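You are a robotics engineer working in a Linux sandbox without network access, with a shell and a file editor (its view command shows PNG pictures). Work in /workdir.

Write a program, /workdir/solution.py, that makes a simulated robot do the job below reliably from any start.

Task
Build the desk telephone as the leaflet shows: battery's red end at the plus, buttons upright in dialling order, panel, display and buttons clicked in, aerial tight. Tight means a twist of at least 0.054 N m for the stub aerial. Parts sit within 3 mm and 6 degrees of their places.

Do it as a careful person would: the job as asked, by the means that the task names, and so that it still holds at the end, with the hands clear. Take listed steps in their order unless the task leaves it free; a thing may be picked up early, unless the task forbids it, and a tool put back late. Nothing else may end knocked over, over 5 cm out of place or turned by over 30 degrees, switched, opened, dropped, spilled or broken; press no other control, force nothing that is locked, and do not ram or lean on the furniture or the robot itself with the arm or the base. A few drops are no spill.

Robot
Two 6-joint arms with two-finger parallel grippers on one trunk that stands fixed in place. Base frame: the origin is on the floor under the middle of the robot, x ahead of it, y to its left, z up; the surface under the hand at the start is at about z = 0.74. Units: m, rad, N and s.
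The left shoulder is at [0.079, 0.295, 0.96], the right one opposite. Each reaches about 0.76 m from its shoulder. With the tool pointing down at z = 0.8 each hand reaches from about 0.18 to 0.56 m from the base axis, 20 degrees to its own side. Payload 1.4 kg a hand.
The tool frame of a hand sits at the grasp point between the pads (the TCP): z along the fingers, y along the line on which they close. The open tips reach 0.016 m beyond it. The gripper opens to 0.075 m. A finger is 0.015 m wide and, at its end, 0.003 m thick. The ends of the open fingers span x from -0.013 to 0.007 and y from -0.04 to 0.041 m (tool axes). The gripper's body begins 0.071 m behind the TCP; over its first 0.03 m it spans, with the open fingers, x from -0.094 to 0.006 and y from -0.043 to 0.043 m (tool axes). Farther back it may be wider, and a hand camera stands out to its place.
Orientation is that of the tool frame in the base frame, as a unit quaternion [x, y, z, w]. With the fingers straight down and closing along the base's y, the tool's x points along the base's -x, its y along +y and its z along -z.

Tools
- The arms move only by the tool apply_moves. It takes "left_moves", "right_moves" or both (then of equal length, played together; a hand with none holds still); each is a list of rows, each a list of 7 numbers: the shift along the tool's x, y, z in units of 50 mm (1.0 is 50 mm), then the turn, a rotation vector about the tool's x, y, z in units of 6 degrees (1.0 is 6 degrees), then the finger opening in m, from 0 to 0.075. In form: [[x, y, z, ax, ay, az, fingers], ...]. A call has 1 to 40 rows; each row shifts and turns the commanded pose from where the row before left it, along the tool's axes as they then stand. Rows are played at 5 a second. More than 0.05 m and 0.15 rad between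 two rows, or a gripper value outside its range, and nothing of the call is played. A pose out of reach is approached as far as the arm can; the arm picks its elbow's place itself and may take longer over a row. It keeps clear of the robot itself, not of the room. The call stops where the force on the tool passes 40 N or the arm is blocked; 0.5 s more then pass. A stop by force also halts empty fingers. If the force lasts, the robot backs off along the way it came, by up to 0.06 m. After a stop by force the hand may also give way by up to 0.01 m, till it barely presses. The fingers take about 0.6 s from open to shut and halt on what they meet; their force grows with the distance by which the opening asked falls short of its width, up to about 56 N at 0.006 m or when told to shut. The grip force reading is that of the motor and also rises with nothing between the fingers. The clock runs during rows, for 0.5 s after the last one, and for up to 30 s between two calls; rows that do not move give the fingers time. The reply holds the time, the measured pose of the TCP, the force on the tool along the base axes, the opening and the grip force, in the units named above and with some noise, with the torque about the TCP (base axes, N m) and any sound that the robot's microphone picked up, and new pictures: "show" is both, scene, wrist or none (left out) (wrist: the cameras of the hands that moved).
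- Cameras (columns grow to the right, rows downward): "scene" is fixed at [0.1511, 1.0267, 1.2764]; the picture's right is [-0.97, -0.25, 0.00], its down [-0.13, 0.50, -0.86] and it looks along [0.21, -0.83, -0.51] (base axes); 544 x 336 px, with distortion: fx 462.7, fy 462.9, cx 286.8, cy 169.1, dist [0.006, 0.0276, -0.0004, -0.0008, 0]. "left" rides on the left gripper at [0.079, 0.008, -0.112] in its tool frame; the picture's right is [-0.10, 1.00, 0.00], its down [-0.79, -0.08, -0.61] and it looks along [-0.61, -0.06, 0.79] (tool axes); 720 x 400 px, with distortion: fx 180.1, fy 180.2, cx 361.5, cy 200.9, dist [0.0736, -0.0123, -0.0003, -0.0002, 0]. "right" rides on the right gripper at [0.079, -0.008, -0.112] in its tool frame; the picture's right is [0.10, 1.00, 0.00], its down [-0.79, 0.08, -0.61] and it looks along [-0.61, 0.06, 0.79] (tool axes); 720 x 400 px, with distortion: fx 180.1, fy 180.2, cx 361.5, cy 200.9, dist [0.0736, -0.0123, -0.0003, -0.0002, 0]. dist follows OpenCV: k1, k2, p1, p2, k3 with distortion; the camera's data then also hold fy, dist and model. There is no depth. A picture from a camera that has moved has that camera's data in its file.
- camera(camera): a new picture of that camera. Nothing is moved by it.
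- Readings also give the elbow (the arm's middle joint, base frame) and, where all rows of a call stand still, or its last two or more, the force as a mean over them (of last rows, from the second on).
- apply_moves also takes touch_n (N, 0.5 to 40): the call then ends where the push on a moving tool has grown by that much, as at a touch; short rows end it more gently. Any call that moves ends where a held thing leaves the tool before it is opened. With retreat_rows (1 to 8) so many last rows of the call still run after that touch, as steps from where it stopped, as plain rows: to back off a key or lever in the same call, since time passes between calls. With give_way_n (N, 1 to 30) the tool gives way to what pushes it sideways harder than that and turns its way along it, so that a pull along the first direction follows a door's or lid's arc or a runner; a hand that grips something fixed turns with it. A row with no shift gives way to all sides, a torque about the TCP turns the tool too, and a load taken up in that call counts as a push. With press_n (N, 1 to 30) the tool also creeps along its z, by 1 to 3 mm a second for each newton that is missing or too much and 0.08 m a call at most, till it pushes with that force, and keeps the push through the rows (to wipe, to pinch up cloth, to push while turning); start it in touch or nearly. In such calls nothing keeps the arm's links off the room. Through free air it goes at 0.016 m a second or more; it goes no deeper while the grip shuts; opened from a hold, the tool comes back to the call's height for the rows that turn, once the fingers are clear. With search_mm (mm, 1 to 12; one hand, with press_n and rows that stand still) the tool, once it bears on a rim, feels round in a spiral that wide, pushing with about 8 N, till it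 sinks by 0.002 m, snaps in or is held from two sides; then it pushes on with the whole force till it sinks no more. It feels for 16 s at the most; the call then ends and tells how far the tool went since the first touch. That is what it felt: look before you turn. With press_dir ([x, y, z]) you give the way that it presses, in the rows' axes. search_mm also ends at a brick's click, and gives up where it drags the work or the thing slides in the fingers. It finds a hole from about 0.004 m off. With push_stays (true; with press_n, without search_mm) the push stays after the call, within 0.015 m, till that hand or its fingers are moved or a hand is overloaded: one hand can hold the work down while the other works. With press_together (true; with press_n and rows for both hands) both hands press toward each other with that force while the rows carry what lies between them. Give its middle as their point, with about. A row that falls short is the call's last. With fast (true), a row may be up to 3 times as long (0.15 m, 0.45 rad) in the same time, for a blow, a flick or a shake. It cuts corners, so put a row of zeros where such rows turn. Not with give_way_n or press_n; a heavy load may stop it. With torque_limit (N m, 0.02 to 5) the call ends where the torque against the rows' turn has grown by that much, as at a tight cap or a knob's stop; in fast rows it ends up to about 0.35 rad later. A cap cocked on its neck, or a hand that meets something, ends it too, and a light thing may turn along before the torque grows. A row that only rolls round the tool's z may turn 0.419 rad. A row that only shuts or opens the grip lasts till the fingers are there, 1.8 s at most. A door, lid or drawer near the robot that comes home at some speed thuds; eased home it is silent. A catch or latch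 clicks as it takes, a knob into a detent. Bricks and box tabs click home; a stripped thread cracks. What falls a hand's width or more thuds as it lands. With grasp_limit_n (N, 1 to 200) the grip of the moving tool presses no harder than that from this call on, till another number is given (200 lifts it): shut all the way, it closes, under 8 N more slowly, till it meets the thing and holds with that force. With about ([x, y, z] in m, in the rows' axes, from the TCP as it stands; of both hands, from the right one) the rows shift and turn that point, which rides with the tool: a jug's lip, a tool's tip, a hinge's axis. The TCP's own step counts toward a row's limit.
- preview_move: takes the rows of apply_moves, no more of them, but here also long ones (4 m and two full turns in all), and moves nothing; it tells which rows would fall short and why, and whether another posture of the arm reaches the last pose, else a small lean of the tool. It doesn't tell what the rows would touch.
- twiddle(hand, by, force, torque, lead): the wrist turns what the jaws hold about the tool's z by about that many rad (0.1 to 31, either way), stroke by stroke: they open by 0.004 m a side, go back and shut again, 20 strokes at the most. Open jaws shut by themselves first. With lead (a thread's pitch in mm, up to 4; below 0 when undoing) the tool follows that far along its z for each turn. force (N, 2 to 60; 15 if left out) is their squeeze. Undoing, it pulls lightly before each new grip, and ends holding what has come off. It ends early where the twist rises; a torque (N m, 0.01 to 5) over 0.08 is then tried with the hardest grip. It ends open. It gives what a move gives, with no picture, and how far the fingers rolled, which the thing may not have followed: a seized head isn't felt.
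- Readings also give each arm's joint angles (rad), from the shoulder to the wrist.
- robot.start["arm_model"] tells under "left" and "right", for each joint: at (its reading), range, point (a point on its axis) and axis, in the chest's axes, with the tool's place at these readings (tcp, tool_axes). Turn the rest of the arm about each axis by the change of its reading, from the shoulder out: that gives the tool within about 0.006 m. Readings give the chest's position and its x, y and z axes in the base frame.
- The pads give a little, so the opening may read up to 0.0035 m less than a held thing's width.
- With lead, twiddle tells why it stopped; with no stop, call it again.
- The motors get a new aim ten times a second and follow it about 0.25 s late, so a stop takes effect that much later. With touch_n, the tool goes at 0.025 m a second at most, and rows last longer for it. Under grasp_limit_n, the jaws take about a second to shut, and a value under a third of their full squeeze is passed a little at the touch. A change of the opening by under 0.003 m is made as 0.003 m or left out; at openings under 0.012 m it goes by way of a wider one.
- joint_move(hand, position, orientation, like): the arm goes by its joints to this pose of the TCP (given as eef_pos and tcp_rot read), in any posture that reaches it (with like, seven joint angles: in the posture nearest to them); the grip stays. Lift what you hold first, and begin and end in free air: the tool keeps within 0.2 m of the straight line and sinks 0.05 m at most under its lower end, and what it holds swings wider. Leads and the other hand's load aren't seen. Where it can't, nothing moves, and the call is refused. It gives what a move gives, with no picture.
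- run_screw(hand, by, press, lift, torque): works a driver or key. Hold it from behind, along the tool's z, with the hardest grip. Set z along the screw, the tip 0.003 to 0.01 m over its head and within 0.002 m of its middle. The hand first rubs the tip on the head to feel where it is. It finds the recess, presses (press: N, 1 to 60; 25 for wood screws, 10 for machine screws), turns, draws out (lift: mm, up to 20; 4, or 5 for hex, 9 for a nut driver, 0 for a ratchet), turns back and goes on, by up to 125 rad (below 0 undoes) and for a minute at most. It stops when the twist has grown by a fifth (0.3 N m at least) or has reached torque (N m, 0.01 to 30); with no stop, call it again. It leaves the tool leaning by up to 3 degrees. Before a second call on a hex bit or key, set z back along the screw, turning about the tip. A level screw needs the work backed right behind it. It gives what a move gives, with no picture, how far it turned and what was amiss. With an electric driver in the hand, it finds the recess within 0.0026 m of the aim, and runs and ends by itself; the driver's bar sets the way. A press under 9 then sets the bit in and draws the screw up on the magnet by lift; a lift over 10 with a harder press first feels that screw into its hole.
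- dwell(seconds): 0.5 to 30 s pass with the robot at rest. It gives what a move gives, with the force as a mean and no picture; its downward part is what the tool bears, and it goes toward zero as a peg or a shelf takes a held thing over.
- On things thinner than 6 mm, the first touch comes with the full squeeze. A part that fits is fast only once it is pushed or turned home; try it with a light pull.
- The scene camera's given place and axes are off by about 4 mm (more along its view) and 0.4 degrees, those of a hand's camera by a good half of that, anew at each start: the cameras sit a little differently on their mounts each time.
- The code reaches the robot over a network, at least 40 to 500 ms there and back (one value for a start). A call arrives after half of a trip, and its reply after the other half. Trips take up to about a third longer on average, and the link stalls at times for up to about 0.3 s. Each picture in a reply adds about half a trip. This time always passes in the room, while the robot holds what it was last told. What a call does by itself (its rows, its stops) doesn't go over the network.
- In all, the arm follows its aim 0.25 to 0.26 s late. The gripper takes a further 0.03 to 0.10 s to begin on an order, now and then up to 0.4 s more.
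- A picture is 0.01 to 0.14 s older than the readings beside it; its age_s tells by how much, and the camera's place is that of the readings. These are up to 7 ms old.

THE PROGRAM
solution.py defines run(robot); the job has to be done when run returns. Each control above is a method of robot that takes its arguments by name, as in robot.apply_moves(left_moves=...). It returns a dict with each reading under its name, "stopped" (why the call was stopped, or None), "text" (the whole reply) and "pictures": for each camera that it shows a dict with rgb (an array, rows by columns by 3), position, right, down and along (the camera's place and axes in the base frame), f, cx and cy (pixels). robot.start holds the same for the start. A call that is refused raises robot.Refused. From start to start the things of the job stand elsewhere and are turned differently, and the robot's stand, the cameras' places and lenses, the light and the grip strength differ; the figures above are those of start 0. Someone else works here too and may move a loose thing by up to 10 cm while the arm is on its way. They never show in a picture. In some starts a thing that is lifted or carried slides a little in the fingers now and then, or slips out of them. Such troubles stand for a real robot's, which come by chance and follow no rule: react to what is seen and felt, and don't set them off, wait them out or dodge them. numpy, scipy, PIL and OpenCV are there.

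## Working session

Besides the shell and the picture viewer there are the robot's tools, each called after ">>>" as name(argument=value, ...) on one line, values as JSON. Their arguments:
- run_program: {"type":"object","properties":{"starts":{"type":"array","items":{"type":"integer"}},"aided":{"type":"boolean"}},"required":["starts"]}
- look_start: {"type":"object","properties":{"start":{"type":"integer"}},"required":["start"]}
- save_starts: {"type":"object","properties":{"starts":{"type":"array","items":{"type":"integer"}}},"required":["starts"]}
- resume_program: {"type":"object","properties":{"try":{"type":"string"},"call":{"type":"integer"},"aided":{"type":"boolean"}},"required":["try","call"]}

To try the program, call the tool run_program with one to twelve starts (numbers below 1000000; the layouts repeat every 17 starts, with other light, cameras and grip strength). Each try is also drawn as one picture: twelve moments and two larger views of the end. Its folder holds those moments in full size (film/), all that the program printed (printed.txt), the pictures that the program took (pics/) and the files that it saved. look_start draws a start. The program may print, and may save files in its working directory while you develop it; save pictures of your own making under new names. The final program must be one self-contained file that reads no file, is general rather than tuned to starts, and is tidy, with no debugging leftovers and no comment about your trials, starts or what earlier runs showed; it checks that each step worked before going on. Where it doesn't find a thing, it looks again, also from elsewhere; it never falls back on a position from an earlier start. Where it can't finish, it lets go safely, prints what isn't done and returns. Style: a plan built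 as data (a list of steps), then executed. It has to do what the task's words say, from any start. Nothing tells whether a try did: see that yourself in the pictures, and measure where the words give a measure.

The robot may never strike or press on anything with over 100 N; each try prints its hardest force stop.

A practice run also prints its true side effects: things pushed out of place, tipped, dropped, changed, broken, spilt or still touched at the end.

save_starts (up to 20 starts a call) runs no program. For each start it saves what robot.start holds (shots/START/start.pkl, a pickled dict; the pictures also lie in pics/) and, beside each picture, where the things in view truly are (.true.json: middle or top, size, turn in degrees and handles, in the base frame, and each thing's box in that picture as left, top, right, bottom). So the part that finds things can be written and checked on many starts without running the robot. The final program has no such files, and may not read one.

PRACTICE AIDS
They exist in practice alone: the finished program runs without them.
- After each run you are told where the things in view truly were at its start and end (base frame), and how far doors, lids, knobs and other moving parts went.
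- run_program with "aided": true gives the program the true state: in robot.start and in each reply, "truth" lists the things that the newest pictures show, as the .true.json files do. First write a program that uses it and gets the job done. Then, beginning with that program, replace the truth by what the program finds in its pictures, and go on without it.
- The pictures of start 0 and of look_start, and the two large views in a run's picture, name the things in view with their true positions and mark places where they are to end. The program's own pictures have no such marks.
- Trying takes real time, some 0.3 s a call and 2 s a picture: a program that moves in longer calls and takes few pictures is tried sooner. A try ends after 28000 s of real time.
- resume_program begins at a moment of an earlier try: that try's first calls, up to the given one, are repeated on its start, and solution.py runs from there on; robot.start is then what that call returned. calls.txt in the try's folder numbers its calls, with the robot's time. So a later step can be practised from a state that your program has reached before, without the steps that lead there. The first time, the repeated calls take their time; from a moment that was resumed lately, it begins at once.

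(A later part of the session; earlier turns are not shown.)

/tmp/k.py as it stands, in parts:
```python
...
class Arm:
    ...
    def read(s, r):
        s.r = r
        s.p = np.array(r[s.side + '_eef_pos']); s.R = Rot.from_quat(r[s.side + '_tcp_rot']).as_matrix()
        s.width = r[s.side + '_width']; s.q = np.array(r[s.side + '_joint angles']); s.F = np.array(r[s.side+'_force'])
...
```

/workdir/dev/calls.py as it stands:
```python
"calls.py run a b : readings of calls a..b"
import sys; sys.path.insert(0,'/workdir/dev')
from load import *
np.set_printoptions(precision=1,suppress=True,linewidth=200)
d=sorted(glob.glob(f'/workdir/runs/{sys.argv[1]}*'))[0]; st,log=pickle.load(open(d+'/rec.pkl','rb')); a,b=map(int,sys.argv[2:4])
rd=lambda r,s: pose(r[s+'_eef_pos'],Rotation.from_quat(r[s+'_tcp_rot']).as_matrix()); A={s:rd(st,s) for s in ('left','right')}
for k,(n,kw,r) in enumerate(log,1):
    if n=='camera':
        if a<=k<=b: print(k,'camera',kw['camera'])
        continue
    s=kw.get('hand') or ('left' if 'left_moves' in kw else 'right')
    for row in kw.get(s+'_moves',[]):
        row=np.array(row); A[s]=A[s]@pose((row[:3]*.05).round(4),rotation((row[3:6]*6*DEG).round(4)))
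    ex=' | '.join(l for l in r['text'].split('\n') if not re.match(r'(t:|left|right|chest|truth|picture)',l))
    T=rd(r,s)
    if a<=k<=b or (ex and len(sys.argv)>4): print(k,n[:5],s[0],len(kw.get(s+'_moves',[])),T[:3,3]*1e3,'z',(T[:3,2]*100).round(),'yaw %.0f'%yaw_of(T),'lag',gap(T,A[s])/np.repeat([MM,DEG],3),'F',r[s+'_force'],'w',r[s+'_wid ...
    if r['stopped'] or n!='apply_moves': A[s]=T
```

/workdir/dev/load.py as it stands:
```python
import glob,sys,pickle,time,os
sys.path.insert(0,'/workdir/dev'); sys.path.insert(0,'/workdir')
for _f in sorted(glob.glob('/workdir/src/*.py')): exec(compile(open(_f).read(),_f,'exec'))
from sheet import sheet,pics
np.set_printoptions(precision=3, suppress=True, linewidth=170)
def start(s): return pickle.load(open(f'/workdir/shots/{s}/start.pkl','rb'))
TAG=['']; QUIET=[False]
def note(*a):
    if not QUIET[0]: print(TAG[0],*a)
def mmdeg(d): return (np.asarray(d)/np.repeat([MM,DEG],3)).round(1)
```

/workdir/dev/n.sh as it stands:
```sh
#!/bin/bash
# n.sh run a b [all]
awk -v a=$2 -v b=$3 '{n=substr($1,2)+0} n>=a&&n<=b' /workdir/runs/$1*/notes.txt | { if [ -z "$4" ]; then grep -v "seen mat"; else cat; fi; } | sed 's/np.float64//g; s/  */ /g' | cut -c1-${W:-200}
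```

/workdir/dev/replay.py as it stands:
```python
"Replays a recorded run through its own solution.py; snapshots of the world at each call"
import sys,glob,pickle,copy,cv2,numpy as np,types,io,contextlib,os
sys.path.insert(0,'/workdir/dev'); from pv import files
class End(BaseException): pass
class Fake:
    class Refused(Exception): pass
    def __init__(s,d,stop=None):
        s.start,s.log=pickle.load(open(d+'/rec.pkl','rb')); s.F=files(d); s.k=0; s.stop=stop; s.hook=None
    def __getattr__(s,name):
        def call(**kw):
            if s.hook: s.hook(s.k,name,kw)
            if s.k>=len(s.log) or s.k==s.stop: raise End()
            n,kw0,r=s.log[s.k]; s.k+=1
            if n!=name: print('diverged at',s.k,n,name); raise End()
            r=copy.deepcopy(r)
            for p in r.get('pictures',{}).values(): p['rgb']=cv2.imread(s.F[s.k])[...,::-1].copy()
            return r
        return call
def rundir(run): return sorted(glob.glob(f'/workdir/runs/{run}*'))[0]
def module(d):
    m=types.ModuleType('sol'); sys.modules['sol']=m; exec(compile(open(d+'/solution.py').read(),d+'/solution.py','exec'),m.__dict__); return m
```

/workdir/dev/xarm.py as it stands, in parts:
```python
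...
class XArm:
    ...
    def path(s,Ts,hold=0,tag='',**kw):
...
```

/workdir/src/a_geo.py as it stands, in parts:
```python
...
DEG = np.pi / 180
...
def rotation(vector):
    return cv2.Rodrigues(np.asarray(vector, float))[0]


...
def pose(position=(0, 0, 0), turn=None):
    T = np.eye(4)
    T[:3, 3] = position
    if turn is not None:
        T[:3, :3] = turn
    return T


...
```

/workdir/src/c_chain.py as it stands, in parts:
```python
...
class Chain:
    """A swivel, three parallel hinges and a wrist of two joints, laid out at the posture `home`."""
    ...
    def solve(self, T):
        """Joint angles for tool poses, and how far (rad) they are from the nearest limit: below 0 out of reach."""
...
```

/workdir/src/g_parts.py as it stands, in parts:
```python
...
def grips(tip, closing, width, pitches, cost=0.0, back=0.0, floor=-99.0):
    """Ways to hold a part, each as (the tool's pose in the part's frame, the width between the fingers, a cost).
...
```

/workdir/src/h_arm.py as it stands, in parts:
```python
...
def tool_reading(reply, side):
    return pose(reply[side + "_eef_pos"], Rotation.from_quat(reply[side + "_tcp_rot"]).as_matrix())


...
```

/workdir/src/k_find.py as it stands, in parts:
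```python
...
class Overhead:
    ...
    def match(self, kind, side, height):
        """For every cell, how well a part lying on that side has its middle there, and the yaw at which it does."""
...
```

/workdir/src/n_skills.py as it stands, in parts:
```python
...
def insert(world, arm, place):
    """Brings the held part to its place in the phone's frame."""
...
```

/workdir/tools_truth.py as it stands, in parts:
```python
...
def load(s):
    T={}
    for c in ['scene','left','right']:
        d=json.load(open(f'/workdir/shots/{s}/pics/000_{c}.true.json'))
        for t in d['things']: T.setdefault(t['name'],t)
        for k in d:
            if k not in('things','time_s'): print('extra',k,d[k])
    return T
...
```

```bash
cd /workdir; cat > /tmp/t2.py <<'E'
import sys; sys.path.insert(0,'/workdir/dev')
from replay import *
m=module('/workdir'); globals().update({k:v for k,v in m.__dict__.items() if k[0]!='_' and k not in('run','main')})
d=rundir(sys.argv[1]); st,log=pickle.load(open(d+'/rec.pkl','rb')); a,b=map(int,sys.argv[2:4])
ch={s:Chain(st["arm_model"][s], pose(st["chest position"], np.array(st["chest axes"]).T)) for s in ('left','right')}
A={s:tool_reading(st,s) for s in ch}
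np.set_printoptions(precision=2,suppress=True,linewidth=200)
for k,(n,kw,r) in enumerate(log,1):
    s='left' if 'left_moves' in kw else 'right'
    for row in kw.get(s+'_moves',[]):
        row=np.array(row); A[s]=A[s]@pose((row[:3]*.05).round(4),rotation((row[3:6]*6*DEG).round(4)))
    if a<=k<=b:
        qa=ch[s].solve(A[s])[0]; qr=ch[s].solve(tool_reading(r,s))[0]
        print(k,s[0],len(kw[s+'_moves']),'t',r['t'],'aim',qa/DEG,'lag',(qr-qa)/DEG)
    if r['stopped']: A[s]=tool_reading(r,s)
E
python /tmp/t2.py 033_start112 354 364; python /tmp/t2.py 033_start112 325 345
```

```text
354 l 1 t 691.1 aim [ 17.24  39.07  86.56  47.53  70.08 -68.78] lag [ 0.01  0.56 -0.1  -0.34  0.04  0.  ]
355 l 20 t 696.2 aim [50.82 56.45 60.42 57.07 96.69 52.46] lag [-0.02  0.75 -1.78  1.51 -0.58 -0.35]
356 l 1 t 697.0 aim [50.82 56.45 60.42 57.07 96.69 52.46] lag [-0.03  0.77 -1.81  1.51 -0.58 -0.36]
357 l 3 t 698.4 aim [51.71 54.26 69.76 47.05 99.84 54.92] lag [ 0.07  1.12 -1.67  1.52 -1.45 -0.16]
358 l 8 t 700.6 aim [51.26 55.18 69.58 46.23 99.78 54.47] lag [-0.    0.31 -1.25  0.22 -1.42  0.33]
359 l 8 t 702.8 aim [ 51.69  55.48  70.15  46.61 100.66  54.26] lag [-0.12  0.06 -0.45  0.66 -0.46  0.55]
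360 l 8 t 705.0 aim [51.8  55.7  69.36 46.19 99.7  54.03] lag [-0.11  0.19 -0.79  0.95  0.39  0.72]
361 l 8 t 707.2 aim [52.1  55.67 69.44 46.18 99.74 54.33] lag [-0.08  0.08 -0.47  0.63  0.31  0.51]
362 l 4 t 708.8 aim [52.1  55.67 69.44 46.18 99.74 54.33] lag [-0.22  0.16 -0.54  0.65  0.04  0.4 ]
363 l 1 t 709.6 aim [52.1  55.67 69.44 46.18 99.74 54.33] lag [-0.21  0.18 -0.57  0.65  0.05  0.41]
364 l 1 t 710.8 aim [51.86 53.62 67.11 50.84 99.8  54.72] lag [-0.03  0.72 -0.03 -0.83  0.16  0.04]
325 l 4 t 639.2 aim [ 46.16  65.29  51.88  44.5  107.83  48.93] lag [-0.12  0.7  -0.87  0.7  -0.34  0.33]
326 l 3 t 640.4 aim [ 46.16  65.29  51.88  44.5  107.83  48.93] lag [-0.04  0.81 -1.48  0.74 -0.29  0.44]
327 l 1 t 641.3 aim [ 46.1   63.39  46.49  51.82 107.55  49.34] lag [-0.07  0.25  0.24 -1.23 -0.07 -0.04]
328 l 25 t 647.0 aim [ 54.4   59.57  52.8   66.76  90.   -92.47] lag [-0.2   1.31 -1.79  0.74  0.4   0.84]
329 l 1 t 647.8 aim [ 54.4   59.57  52.8   66.76  90.   -92.47] lag [-0.2   1.33 -1.86  0.78  0.4   0.84]
330 l 22 t 653.2 aim [44.48 64.02 46.79 50.32 98.56 28.31] lag [-0.05  0.51 -1.1   1.27 -0.34 -0.38]
331 l 1 t 654.0 aim [44.48 64.02 46.79 50.32 98.56 28.31] lag [-0.05  0.51 -1.1   1.27 -0.34 -0.38]
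332 l 3 t 655.4 aim [44.82 62.71 54.07 42.26 99.69 29.7 ] lag [-0.06  1.03 -1.54  1.76 -0.22 -0.28]
333 l 8 t 657.6 aim [44.86 63.67 53.82 41.57 99.7  29.74] lag [-0.12  0.45 -1.4   1.36 -0.18 -0.32]
334 l 8 t 659.8 aim [44.94 63.17 55.96 39.95 99.71 29.81] lag [-0.22  0.54 -1.15  1.18 -0.35 -0.47]
335 l 4 t 661.4 aim [44.94 63.17 55.96 39.95 99.71 29.81] lag [-0.22  0.58 -1.24  1.23 -0.35 -0.47]
336 l 1 t 662.2 aim [44.94 63.17 55.96 39.95 99.71 29.81] lag [-0.22  0.59 -1.23  1.21 -0.35 -0.47]
337 l 1 t 663.3 aim [44.69 61.83 52.66 45.16 99.35 29.32] lag [-0.07  0.95 -0.95 -0.78  0.15  0.03]
338 l 19 t 667.8 aim [ 17.61  39.65  87.24  46.38  70.93 -68.76] lag [-0.03 -0.05  0.06  0.41  0.45  0.74]
339 l 1 t 668.6 aim [ 17.61  39.65  87.24  46.38  70.93 -68.76] lag [-0.01 -0.02  0.01  0.42  0.45  0.76]
340 l 3 t 670.0 aim [ 17.41  40.78  88.09  43.89  70.17 -69.21] lag [-0.01 -0.05 -0.32  0.67  0.54  0.66]
341 l 1 t 670.8 aim [ 17.41  40.78  88.09  43.89  70.17 -69.21] lag [-0.03 -0.03 -0.29  0.64  0.55  0.55]
342 l 8 t 673.2 aim [ 17.42  40.79  88.59  43.38  70.18 -69.19] lag [-0.04 -0.03 -0.18  0.49  0.65  0.54]
343 l 8 t 675.4 aim [ 17.48  40.77  88.79  43.18  70.18 -69.13] lag [ 0.01  0.01 -0.39  0.7   0.53  0.51]
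344 l 8 t 677.5 aim [ 17.37  40.77  88.91  43.09  70.17 -69.25] lag [-0.06  0.08 -0.61  0.97  0.59  0.5 ]
345 l 8 t 679.7 aim [ 17.47  40.77  89.01  42.95  70.18 -69.14] lag [ 0.03  0.01 -0.38  0.61  0.48  0.39]
```

```bash
cd /workdir; cat > /tmp/t3.py <<'E'
import glob,pickle,numpy as np,re,os
for d in sorted(glob.glob('/workdir/runs/0*')):
    try: st,log=pickle.load(open(d+'/rec.pkl','rb'))
    except Exception: continue
    g=None
    for k,(n,kw,r) in enumerate(log,1):
        s='left' if 'left_moves' in kw else 'right'
        rows=kw.get(s+'_moves')
        if not rows: continue
        if rows[0][6]==0 and (k<2 or (log[k-2][1].get(s+'_moves') or [[0]*7])[-1][6]>0): g=(k,r['t'],np.array(r[s+'_eef_pos']))
        if r['stopped'] and 'left the' in str(r['stopped']) or 'thud' in str(r.get('heard')):
            print(os.path.basename(d),k,'since grip',g and (k-g[0],round(r['t']-g[1],1),(np.array(r[s+'_eef_pos'])-g[2]).round(3)),len(rows),str(r['stopped'])[:40],r.get('heard'))
E
python /tmp/t3.py; grep -h "held .* -> " runs/03[23]*/notes.txt | awk '$NF>0.4' | head -30
```

```text
011_start0 205 since grip (28, 34.2, array([-0.083,  0.098,  0.049])) 20 stopped in row 10 (right hand): the held None
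015_start0 51 since grip (18, 27.8, array([-0.164, -0.482,  0.032])) 2 stopped in row 2 (left hand): the held t None
020_start51 94 since grip (20, 36.5, array([0.185, 0.143, 0.061])) 1 stopped in row 1 (left hand): the held t None
020_start59 168 since grip (19, 32.5, array([-0.003,  0.338,  0.055])) 1 stopped in row 1 (right hand): the held  None
032_start102 218 since grip (17, 29.4, array([0.188, 0.146, 0.061])) 1 stopped in row 1 (left hand): the held t None
032_start104 39 since grip (3, 3.5, array([-0.011,  0.002,  0.02 ])) 4 stopped in row 1 (left hand): the held t None
032_start107 261 since grip (3, 4.5, array([-0.005,  0.064,  0.075])) 13 stopped in row 5 (right hand): the held  None
032_start107 916 since grip (3, 7.4, array([0.008, 0.012, 0.03 ])) 21 None thud, thud
#40       held 0.72 -> 0.73 [-0.2 -0.1  0.5  0.1 -0.6 -0. ]
#42       held 0.68 -> 0.70 [-0.3 -0.1  0.6  0.1 -0.9 -0. ]
#47       held 0.47 -> 0.50 [-0.4  0.1  0.4 -0.  -1.7  0. ]
#50       held 0.45 -> 0.55 [ 0.1  0.1  1.2 -0.   2.2  0. ]
#56       held 0.32 -> 0.56 [-0.9 -0.   0.2 -0.1  0.  -0. ]
#74       held 0.75 -> 0.75 [-0.1 -0.1  0.3 -0.  -0.3  0. ]
#76       held 0.68 -> 0.70 [-0.2  0.   0.6 -0.  -0.1 -0. ]
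#84       held 0.46 -> 0.63 [-0.6  0.1 -1.2 -0.  -4.2  0. ]
#112       held 0.74 -> 0.75 [-0.   0.2 -0.  -0.  -0.2 -0. ]
#136       held 0.61 -> 0.64 [-0.1 -0.2 -0.2  0.1  0.1 -0. ]
#165       held 0.69 -> 0.69 [-0. -0. -0. -0.  0.  0.]
#167       held 0.69 -> 0.69 [-0. -0. -0. -0.  0.  0.]
#173       held 0.66 -> 0.67 [-0. -0.  0.  0.  0.  0.]
#237       held 0.58 -> 0.57 [-0.5  0.1 -0.4 -0.  -0.1  0. ]
#252       held 0.69 -> 0.72 [-0.5 -0.1 -0.  -0.  -1.5  0. ]
#254       held 0.76 -> 0.80 [-0.4  0.1  0.3 -0.  -0.9  0. ]
#260       held 0.50 -> 0.56 [ 0.4  0.1  0.5  0.   1.4 -0. ]
#274       held 0.68 -> 0.78 [-0.  -0.2 -0.5  0.   0.1 -0. ]
#305       held 0.74 -> 0.77 [ 0.8  0.1 -2.5 -0.   3.1  0. ]
#314       held 0.75 -> 0.76 [-0.2  0.   0.3  0.  -0.3 -0. ]
#328       held 0.50 -> 0.50 [-0.1  0.1 -0.   0.   0.  -0. ]
#347       held 0.67 -> 0.88 [-1.3 -0.   0.1  0.  -3.6  0. ]
#349       held 0.86 -> 0.87 [-0.2 -0.   0.2  0.  -0.5 -0. ]
#355       held 0.83 -> 0.85 [-0.5 -0.1  0.5  0.  -0.7 -0. ]
#390       held 0.72 -> 0.84 [-0.8  0.   2.1  0.   1.5 -0. ]
#421       held 0.75 -> 0.84 [ 0.8  0.1 -2.9 -0.   2.7  0. ]
#428       held 0.78 -> 0.87 [-0.9 -0.   0.3  0.  -2.   0. ]
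#440       held 0.74 -> 0.75 [ 0.3 -0.   0.2  0.   1.   0. ]
#488       held 0.63 -> 0.70 [-0.7 -0.   0.4  0.  -2.   0. ]
#496       held 0.71 -> 0.72 [ 0.1  0.1 -0.1 -0.1  0.3  0. ]
```

```bash
cd /workdir; dev/n.sh 033_start111 172 240 | cut -c1-170; cd dev; python calls.py 033_start111 186 198 | cut -c1-200
```

```text
#173 held 0.82 -> 0.83 [-0.1 -0. 0.1 0.1 -0. 0. ] 0.00
#173 sight off [ 1.3 -1.8 20.8 -0.3 -0.3 -0.1] push 0.59
#179 settled in 6 [-1.5 -0.7 -2.3 -0.6 0.2 0.1]
#180 kin [ 0.7 0.1 7.7 -0.3 -0.2 0.1] 
#181 press 2.6 [-3.56, -3.17, 0.0] [448.1 -6.7 811.4] 
#182 press 5.2 [-2.93, -2.84, -0.22] [448.6 -6.9 808.9] 
#183 press 8.0 [-2.7, -2.22, 0.02] [448.6 -7.3 807. ] 
#184 press 10.6 [4.24, 4.21, 5.84] [448.3 -7.7 805.2] 
#185 press 12.1 [3.46, 3.68, 6.98] [448.4 -8.2 804.8] 
#186 press 13.6 [-1.55, -0.88, 6.05] [448. -8. 804.5] 
#187 press 15.1 [-4.34, -4.0, 7.1] [447.7 -7.5 804.1] 
#188 held 0.84 -> 0.84 [ 0. -0.1 -0. 0.2 -0. 0. ] 0.00
#188 sight off [-0.6 -0.2 0.4 -0.5 0. 0.3] push 6.88
#189 press 4.0 [1.24, 2.17, 12.7] [447.8 -7.9 803.4] 
#190 press 7.8 [0.02, 1.19, 16.1] [448. -8.2 802.4] 
#191 press 10.4 [1.72, 2.73, 19.46] [447.9 -8.3 802. ] 
#192 press 11.9 [1.42, 2.57, 21.68] [447.8 -8.5 801.6] 
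#193 press 13.4 [-2.46, -0.37, 21.85] [447.9 -8.7 801.2] 
#194 press 14.9 [0.71, 2.39, 23.9] [447.2 -9.3 800.5] 
#198 done display 0.81 [ 1.1 -0.9 4.3 -1.1 3.7 0.5] []
#200 done display 0.88 [-0.2 -0. 5.3 -4.6 8.6 0.4] []
#202 done display 0.58 [1.2 0.6 2.1 0.2 6.7 1.9] []
#202 TROUBLE fit the display the display has not stayed in its seat
#202 hop display 0.28 None [0 0]
#204 take display right lean 11 sup 0.69 [-1. 0.3 0.6 -0.8 0.2 -1.5]
#210 grip [ 0.5 1. 1.9 0.3 -0.1 -0. ] w 31.1 sup 0.60 [ 0.1 -0.1 -0.6 -0.1 0.5 -0.2] sz 0.34
#213 held 0.57 -> 0.69 [ 0.8 0.1 -1.8 -0. 2.6 0.6] 0.18
#213 sight off [-4.2 1.6 22.6 -0.4 0.7 0.6] push -1.63
#215 held 0.57 -> 0.68 [ 0.6 0.2 -1.5 -0.1 1.5 0.7] 0.12
#215 sight off [-0.6 3.2 16.8 0.2 -0. 0.2] push 0.0
#218 settled in 3 [-0.3 -0.2 -0.5 0.2 -0.1 -0.1]
#219 kin [-0.1 0.3 6.9 0.3 -0.3 -0.1] 
#220 press 2.2 [-0.79, -0.45, 1.05] [449.2 -9.8 811.3] 
#221 press 4.5 [-4.84, -3.84, 0.6] [449.4 -10. 808.1] 
#222 press 7.0 [-2.68, -1.87, 1.34] [449.8 -10.3 806.4] 
#223 press 9.2 [2.29, 1.54, 6.53] [449.7 -10.2 805.8] 
#224 press 10.7 [1.97, 0.89, 9.88] [449.5 -10.4 805.1] 
#225 held 0.60 -> 0.68 [ 0.7 0.1 -1.6 -0.1 1.5 0.3] 0.07
#225 sight off [ 0.6 -0.1 0.4 0.4 -0.4 -0. ] push 8.93
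#226 press 4.0 [1.45, 0.57, 13.58] [449.2 -10.2 803.7] 
#227 press 7.5 [0.86, 0.46, 18.01] [449.1 -10.3 802.7] 
#228 press 9.5 [-3.2, -2.73, 16.99] [449.3 -10.6 802.4] 
#229 press 11.8 [0.52, 0.0, 21.58] [449. -10.8 801.8] 
#230 press 13.3 [-2.96, -2.28, 21.62] [449.3 -11.3 801.4] 
#231 press 14.8 [-0.72, -0.85, 24.51] [448.7 -10.5 801.3] 
#235 done display 0.91 [-0.3 -0.5 0.7 -0.4 -0. 0.2] []
186 apply r 4 [445.1   3.4 807.8] z [   2.    6. -100.] yaw -92 lag [-0.7 -2.   4.5 -0.7  0.1 -0.3] F [-4.4, -4.5, 4.2] w 0.0308 
187 apply r 4 [444.8   3.9 807.4] z [   1.    6. -100.] yaw -92 lag [-0.9 -1.5  5.6 -0.8  0.2 -0.3] F [-4.3, -3.6, 6.1] w 0.0308 
188 apply r 1 [444.8   3.9 807.4] z [   1.    6. -100.] yaw -92 lag [-0.9 -1.5  5.6 -0.8  0.2 -0.3] F [-4.6, -4.1, 7.8] w 0.0308 
189 apply r 4 [444.9   3.5 806.6] z [   1.    5. -100.] yaw -92 lag [-0.7 -1.9  8.8 -1.   0.2 -0.3] F [2.2, 2.4, 13.3] w 0.0308 
190 apply r 4 [445.1   3.2 805.6] z [   2.    5. -100.] yaw -92 lag [-0.6 -2.2 11.6 -1.   0.1 -0.3] F [0.9, 1.8, 15.8] w 0.0308 
191 apply r 4 [444.9   3.1 805.2] z [   2.    5. -100.] yaw -92 lag [-0.7 -2.3 13.9 -1.   0.  -0.3] F [1.3, 3.0, 19.4] w 0.0308 
192 apply r 4 [444.8   2.9 804.8] z [   2.    5. -100.] yaw -92 lag [-0.9 -2.5 15.  -1.  -0.1 -0.2] F [1.5, 3.2, 22.3] w 0.0308 
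193 apply r 4 [444.9   2.7 804.4] z [   2.    5. -100.] yaw -92 lag [-0.8 -2.8 16.1 -1.  -0.1 -0.3] F [-3.1, -0.1, 20.9] w 0.0308 
194 apply r 4 [444.2   2.1 803.7] z [   2.    5. -100.] yaw -92 lag [-1.5 -3.4 16.9 -1.  -0.1 -0.2] F [0.0, 2.4, 23.2] w 0.0308 
195 apply r 3 [444.4   3.4 807.2] z [   2.    5. -100.] yaw -92 lag [-0.1  0.7  6.4 -0.2 -0.3  0. ] F [-4.6, -3.3, 7.4] w 0.0308 
196 apply r 3 [446.9   3.9 807.3] z [   3.    5. -100.] yaw -92 lag [ 2.4  1.2  6.5 -0.1 -0.7  0.1] F [-2.1, -2.1, 7.6] w 0.0389 
197 apply r 1 [450.1   8.1 837. ] z [   4.    7. -100.] yaw -92 lag [ 3.   4.5 -1.2  0.6 -0.7  0.1] F [-2.0, -1.3, -0.4] w 0.0389 
198 apply r 1 [447.4   5.4 838.7] z [   3.    6. -100.] yaw -92 lag [ 0.3  1.8  0.5  0.2 -0.  -0.1] F [-3.4, -2.9, -0.8] w 0.0389 
```

```bash
cd /workdir; for f in runs/033*/notes.txt; do echo $f; awk '/ hop /{n=$3" "$4} / kin /{k=$0; c=0} /sway/{c++; last=$0} /sight off/{ if(c>0) print n, k, "sways", c, $0; c=0}' $f | cut -c1-170; done; dev/n.sh 033_start110 286 300 all | cut -c1-150
```

```text
runs/033_start109/notes.txt
runs/033_start110/notes.txt
button 3 #392     kin [ 1.5  1.2  4.9 -0.1 -0.4 -0. ]  sways 2 #399     sight off [ 0.3  0.4  4.9 -0.  -0.2  0. ] push 12.15
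button 0 #748     kin [ 0.2 -0.4  3.6  0.1  0.3 -0.3]  sways 2 #755     sight off [ 0.5  0.1 -0.8  0.2  0.3 -0.2] push 8.76
runs/033_start111/notes.txt
button 4 #407     kin [ 0.5  0.1  3.6 -0.1  0.2 -0.1]  sways 1 #413     sight off [ 1.4  0.2 -0.6 -0.1 -0.9 -0.1] push 6.57
runs/033_start112/notes.txt
button 3 #371     kin [-0.4 -0.8  6.4 -0.   0.1 -0.1]  sways 8 #381     sight off [ 0.6  0.4  7.6  0.7 -0.  -0.4] push 19.23
button 3 #386     kin [-1.1  0.7  6.1  0.   0.4 -0.2]  sways 8 #396     sight off [-0.8  1.1  7.   0.5  0.3  0.9] push 20.17
button 3 #402     kin [-1.3  0.8  5.5 -0.  -0.  -0.2]  sways 8 #412     sight off [-0.5  2.3  6.2  0.8  0.1 -0. ] push 19.49
button 3 #420     kin [-1.4  1.1  5.2 -0.1  0.2  0. ]  sways 3 #425     sight off [-0.4  1.5  3.4  0.2 -0.4  0.3] push 7.66
runs/033_start113/notes.txt
aerial 0.00 #678     kin [-1.2  0.2  4.   0.2  0.1 -0.2]  sways 1 #681     sight off [-0.4  0.8  2.1  0.3 -0.2 -0.5] push 5.59
runs/033_start114/notes.txt
#287 seen mat 0.39 [0. 1.] cam [ 1.2 -1.8 -0.1 -0. 0.1 -0.3] base:68 5:74 8:71 *:82 [ 0. -0. 0.]
#287 held 0.68 -> 0.83 [-0.8 -0. 0. -0. -2.5 0. ] 0.09
#287 sight off [ 0.9 -1.1 9.1 -0.3 0.3 -0.4] push 0.13
#293 settled in 6 [ 1.2 0.2 2.6 -0.1 0.1 -0.6]
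#294 kin [ 0.3 -0.8 2.9 -0.4 0.2 -0.7] 
#295 press 1.5 [-1.88, -1.45, 6.14] [460.5 -10.1 799.4] 
#296 press 3.0 [0.18, -0.34, 8.73] [460.3 -10.1 799. ] 
#297 seen mat 0.38 [0. 0.] cam [-0.5 0.6 1.2 0.2 -0.2 0. ] base:69 5:72 8:69 *:80 [-0. -0.2 0. ]
#297 held 0.68 -> 0.82 [-0.9 -0. 0. -0. -2.6 0. ] 0.09
#297 sight off [ 0.1 0.5 3.6 -0.4 -0. -0.5] push 9.06
#300 seen mat 0.39 [1. 0.] cam [-0.3 0.1 -0.4 -0.2 -0.1 0. ] base:70 5:74 8:71 *:77 [ 0. -0.1 0. ]
#300 held 0.65 -> 0.81 [-0.9 -0.1 0.1 0. -2.6 -0. ] 0.10
#300 sight off [-1.6 -4.3 13.4 -0.8 0.5 -0.9] push -0.04
```

```bash
cd /workdir; cat > dev/grips.py <<'E'
"grip statistics: grips.py 033"
import sys,glob,re,numpy as np,collections
np.set_printoptions(precision=2,suppress=True,linewidth=200)
rows=collections.defaultdict(list)
for d in sorted(sum((glob.glob(f'/workdir/runs/{p}*') for p in sys.argv[1:]),[])):
    try: L=open(d+'/notes.txt').read().split('\n')
    except: continue
    for l in L:
        m=re.match(r'#(\d+) +take (\w+)',l)
        if m: n0,name=int(m.group(1)),m.group(2)
        m=re.match(r'#(\d+) +grip \[(.*?)\] w (\S+) sup (\S+) \[(.*?)\]',l)
        if m: rows[name].append(np.r_[int(m.group(1))-n0,np.array(m.group(2).split(),float)[:3],float(m.group(4)),np.array(m.group(5).split(),float)[:3]])
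for n,r in rows.items():
    A=np.array(r); print(n,len(A),'calls %.1f'%A[:,0].mean(),'err mean',A[:,1:4].mean(0),'sd',A[:,1:4].std(0),'max',abs(A[:,1:4]).max(0),'sup',np.sort(A[:,4])[:4],'fit',A[:,5:].mean(0),A[:,5:].std(0))
E
python dev/grips.py 032 033; grep -h "done display\|done panel" runs/03[23]*/notes.txt
```

```text
speaker 12 calls 4.3 err mean [0.38 0.11 0.02] sd [0.59 0.61 0.81] max [1.2 1.  1.3] sup [0.53 0.58 0.61 0.64] fit [ 0.24  0.02 -0.02] [0.83 0.06 0.22]
battery 12 calls 4.4 err mean [ 0.34 -0.01  0.2 ] sd [0.4  0.37 0.56] max [1.1 0.9 1.3] sup [0.52 0.72 0.72 0.73] fit [-0.03  0.1   0.07] [0.37 0.16 0.25]
board 11 calls 4.8 err mean [0.43 0.18 0.13] sd [0.28 0.38 0.73] max [1.  0.8 1.4] sup [0.58 0.67 0.68 0.68] fit [-0.32 -0.04  0.09] [0.38 0.09 0.21]
panel 12 calls 4.2 err mean [ 0.2  -0.12  0.03] sd [0.62 0.51 0.57] max [1.2 0.9 1. ] sup [0.51 0.61 0.61 0.64] fit [ 0.08 -0.04 -0.06] [0.36 0.13 0.27]
display 20 calls 4.4 err mean [0.45 0.18 0.14] sd [0.53 0.42 0.78] max [1.1 1.  1.9] sup [0.57 0.6  0.64 0.73] fit [-0.01  0.05  0.02] [0.31 0.2  0.26]
button 216 calls 4.3 err mean [0.21 0.08 0.05] sd [0.53 0.47 0.71] max [1.2 1.2 2. ] sup [0.22 0.35 0.39 0.44] fit [-0.17  0.01  0.13] [0.74 0.09 0.27]
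aerial 21 calls 4.4 err mean [0.01 0.04 0.07] sd [0.61 0.42 0.79] max [0.9 0.8 1.7] sup [0.52 0.58 0.59 0.62] fit [-0.08 -0.07  0.15] [0.51 0.18 0.19]
handset 7 calls 4.1 err mean [ 0.44  0.01 -0.11] sd [0.32 0.36 0.75] max [0.9 0.5 1.6] sup [0.53 0.58 0.61 0.66] fit [-0.04  0.04 -0.2 ] [0.45 0.12 0.2 ]
base 10 calls 4.2 err mean [ 0.26  0.08 -0.09] sd [0.4  0.42 0.51] max [0.8 1.  1.3] sup [0.53 0.68 0.71 0.73] fit [ 0.06  0.11 -0.09] [0.25 0.16 0.52]
#179    done panel 0.59 [ 0.3  0.9 -0.  -0.4  0.   0.4] ['snap']
#220    done display 0.91 [ 0.1 -0.3 -0.5 -0.8 -0.4  0.5] ['snap']
#138    done panel 0.65 [ 0.4 -0.4  0.8  0.   0.1  0.1] []
#197    done display 0.84 [-0.1 -0.   0.2 -0.3 -0.2 -0.1] []
#152    done panel 0.71 [-0.3  0.2  1.2 -0.   0.2 -0.1] []
#203    done display 0.72 [ 1.5  1.5 -1.2  0.2 -0.  -1.1] []
#259    done display 0.76 [-2.8 -0.1 -0.6 -0.4 -1.  -0.9] []
#261    done display 0.61 [-3.9 -0.3  1.2 -0.6  0.4 -0.5] []
#263    done display 0.58 [-4.   0.2  1.3  1.4  1.5 -0.7] []
#292    done display 0.89 [-0.1 -0.   0.3 -0.4  0.3  0. ] []
#143    done panel 0.70 [-0.1  0.1 -0.5  0.   0.2  0. ] ['snap']
#186    done display 0.92 [-0.3  0.1 -0.4 -0.5  0.3 -0.3] ['snap']
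#151    done panel 0.50 [ 0.   0.7 -0.4 -0.3  0.   0.3] ['snap']
#193    done display 0.84 [ 0.   0.8  1.8 -0.5  0.2 -0.1] ['snap']
#159    done panel 0.59 [ 0.6 -0.5  0.8  0.   0.1  0.2] []
#199    done display 0.84 [-0.4 -0.4 -0.6 -0.5  0.3  0.2] ['snap']
#181    done panel 0.70 [ 0.   0.1 -0.3 -0.1  0.1  0.1] ['snap']
#251    done display 0.91 [ 0.2  0.   0.  -0.7 -0.8 -0.2] ['snap']
#146    done panel 0.63 [-0.2  3.4 -0.3 -0.   0.1  0.2] ['snap']
#198    done display 0.81 [ 1.1 -0.9  4.3 -1.1  3.7  0.5] []
#200    done display 0.88 [-0.2 -0.   5.3 -4.6  8.6  0.4] []
#202    done display 0.58 [1.2 0.6 2.1 0.2 6.7 1.9] []
#235    done display 0.91 [-0.3 -0.5  0.7 -0.4 -0.   0.2] []
#164    done panel 0.65 [ 0.1  0.6 -0.3  0.   0.2 -0.1] ['snap']
#212    done display 0.91 [-0.7  0.   0.1 -0.5  1.6  0.3] ['snap']
#141    done panel 0.64 [-0.2 -0.1  1.  -0.  -0.  -0. ] []
#182    done display 0.85 [ 0.3 -0.   0.4 -0.4 -0.2 -0.2] []
```

```bash
cd /workdir; dev/n.sh 033_start113 452 470 | cut -c1-170; cd dev; python calls.py 033_start113 455 464 | cut -c1-420; cd ..; dev/n.sh 033_start111 850 900 | cut -c1-150 | head -30
```

```text
#454 held 0.65 -> 0.69 [-0.5 -0.2 0.8 0.1 -0.4 -0.1] 0.01
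#456 put z -0.7 1.67 tilt 19
#459 lies 0.98 [-2. 0.8 0. -0. 0.1 -0.9]
#460 TROUBLE fit button 7 the right arm was held up: out of reach
#462 study button 7 [14. 3.] 2 seen
#462 hop button 7 0.01 None [26. 15.]
#464 take button 7 right lean 0 sup 0.92 [-0.1 -0. -0.1 -1. -1.5 1.6]
#468 grip [-0.1 0.4 -0.8 0.4 0.8 0.2] w 19.0 sup 0.61 [ 0.5 0.1 0.1 -0. -0.1 0. ] sz 0.28
455 apply r 3 [ 320.8 -121.9  770.1] z [ 40. -24. -88.] yaw -29 lag [-0.9  0.9 -0.5 -0.1  1.   0.8] F [0.3, -0.3, 2.6] w 0.0186 
456 apply r 3 [ 320.7 -121.6  766. ] z [ 40. -24. -88.] yaw -29 lag [-1.   1.2 -0.7  0.   0.8  0.7] F [0.1, 0.8, 1.6] w 0.0186 
457 apply r 3 [ 320.9 -121.8  766.2] z [ 40. -24. -88.] yaw -29 lag [-0.8  1.  -0.5  0.   0.8  0.7] F [1.1, -0.9, -0.3] w 0.0316 
458 apply r 1 [ 323.  -118.5  794.9] z [ 41. -22. -88.] yaw -30 lag [ 1.8  3.5 -1.7  1.1 -0.5 -0. ] F [0.1, -0.4, -2.2] w 0.0316 
459 apply r 1 [ 321.3 -121.7  795.2] z [ 40. -24. -88.] yaw -29 lag [ 0.1  0.3 -1.4  0.1 -0.   0.1] F [0.1, -0.6, -1.3] w 0.0316 
460 apply r 40 [ 333.  -176.1  855.4] z [  -1.    3. -100.] yaw 91 lag [-0.3 -1.1 -1.8 -0.4 -0.1  1.1] F [0.1, 1.4, -1.9] w 0.075 
461 apply r 4 [ 332.1 -174.8  779.1] z [  -2.    4. -100.] yaw 90 lag [-1.1 -1.5  0.2 -0.4  0.2  0.9] F [-0.4, 0.2, 2.4] w 0.075 
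462 apply r 1 [ 332.2 -174.7  779.1] z [  -2.    4. -100.] yaw 90 lag [-1.  -1.4  0.2 -0.4  0.2  0.9] F [-0.2, -0.2, 2.0] w 0.075 
463 apply r 11 [ 327.5 -120.2  804.3] z [  -2.    4. -100.] yaw 148 lag [ 1.6  0.4 -0.  -0.1 -0.3 -0.4] F [-2.2, -1.3, 1.1] w 0.0322 
464 apply r 1 [ 327.5 -120.2  804.3] z [  -2.    4. -100.] yaw 148 lag [ 1.6  0.4 -0.  -0.1 -0.3 -0.4] F [-3.4, -0.9, 1.0] w 0.0322 
#850 run up [ 0.8 0.8 -1.3]
#852 stroke 1.38 12.4 0.0119 0.02 0.05 [-5.0, -4.6, -0.7] None []
#855 run up [-0.1 0.2 -0.6]
#857 stroke 1.38 13.8 0.0122 0.01 0.02 [-5.6, -3.4, 1.0] None []
#860 run up [-0.6 -0. -1.4]
#862 stroke 1.37 15.2 0.0119 0.03 0.04 [-3.4, -2.4, 0.3] None []
#865 run up [ 0.3 0.9 -0.5]
#867 stroke 1.38 16.5 0.0122 0.01 0.01 [-4.7, -3.2, 0.1] None []
#870 run up [-0.5 0.3 -1.2]
#872 stroke 1.37 17.9 0.0122 0.02 0.1 [7.8, 3.3, 5.3] None []
#875 run up [ 0.5 -0.9 -0.3]
#877 stroke 0.91 18.8 0.0119 -0.01 0.09 [-1.3, -0.3, 0.4] stopped in row 22 []
#880 run up [-1.8 1.8 -2.3]
#882 run up [0. 1.6 0.3]
#884 stroke 0.02 18.8 0.0122 0.02 -0.06 [3.1, 2.4, 3.3] stopped in row 3 ( []
#887 run up [0.6 0.4 0.4]
#889 stroke 0.01 18.9 0.0119 0.08 -0.06 [3.8, 2.0, 2.8] stopped in row 3 ( []
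#892 run up [ 0.9 -0.2 1.6]
#894 stroke 0.01 18.9 0.0119 0.04 -0.12 [4.3, 3.8, 3.0] stopped in row 3 ( []
#896 STEP lay the handset in its cradle
#896 hop handset 0.00 None [0 0]
#899 take handset left lean 0 sup 0.74 [-0.2 -0.3 0.1 -0.1 0.1 -0. ]
```

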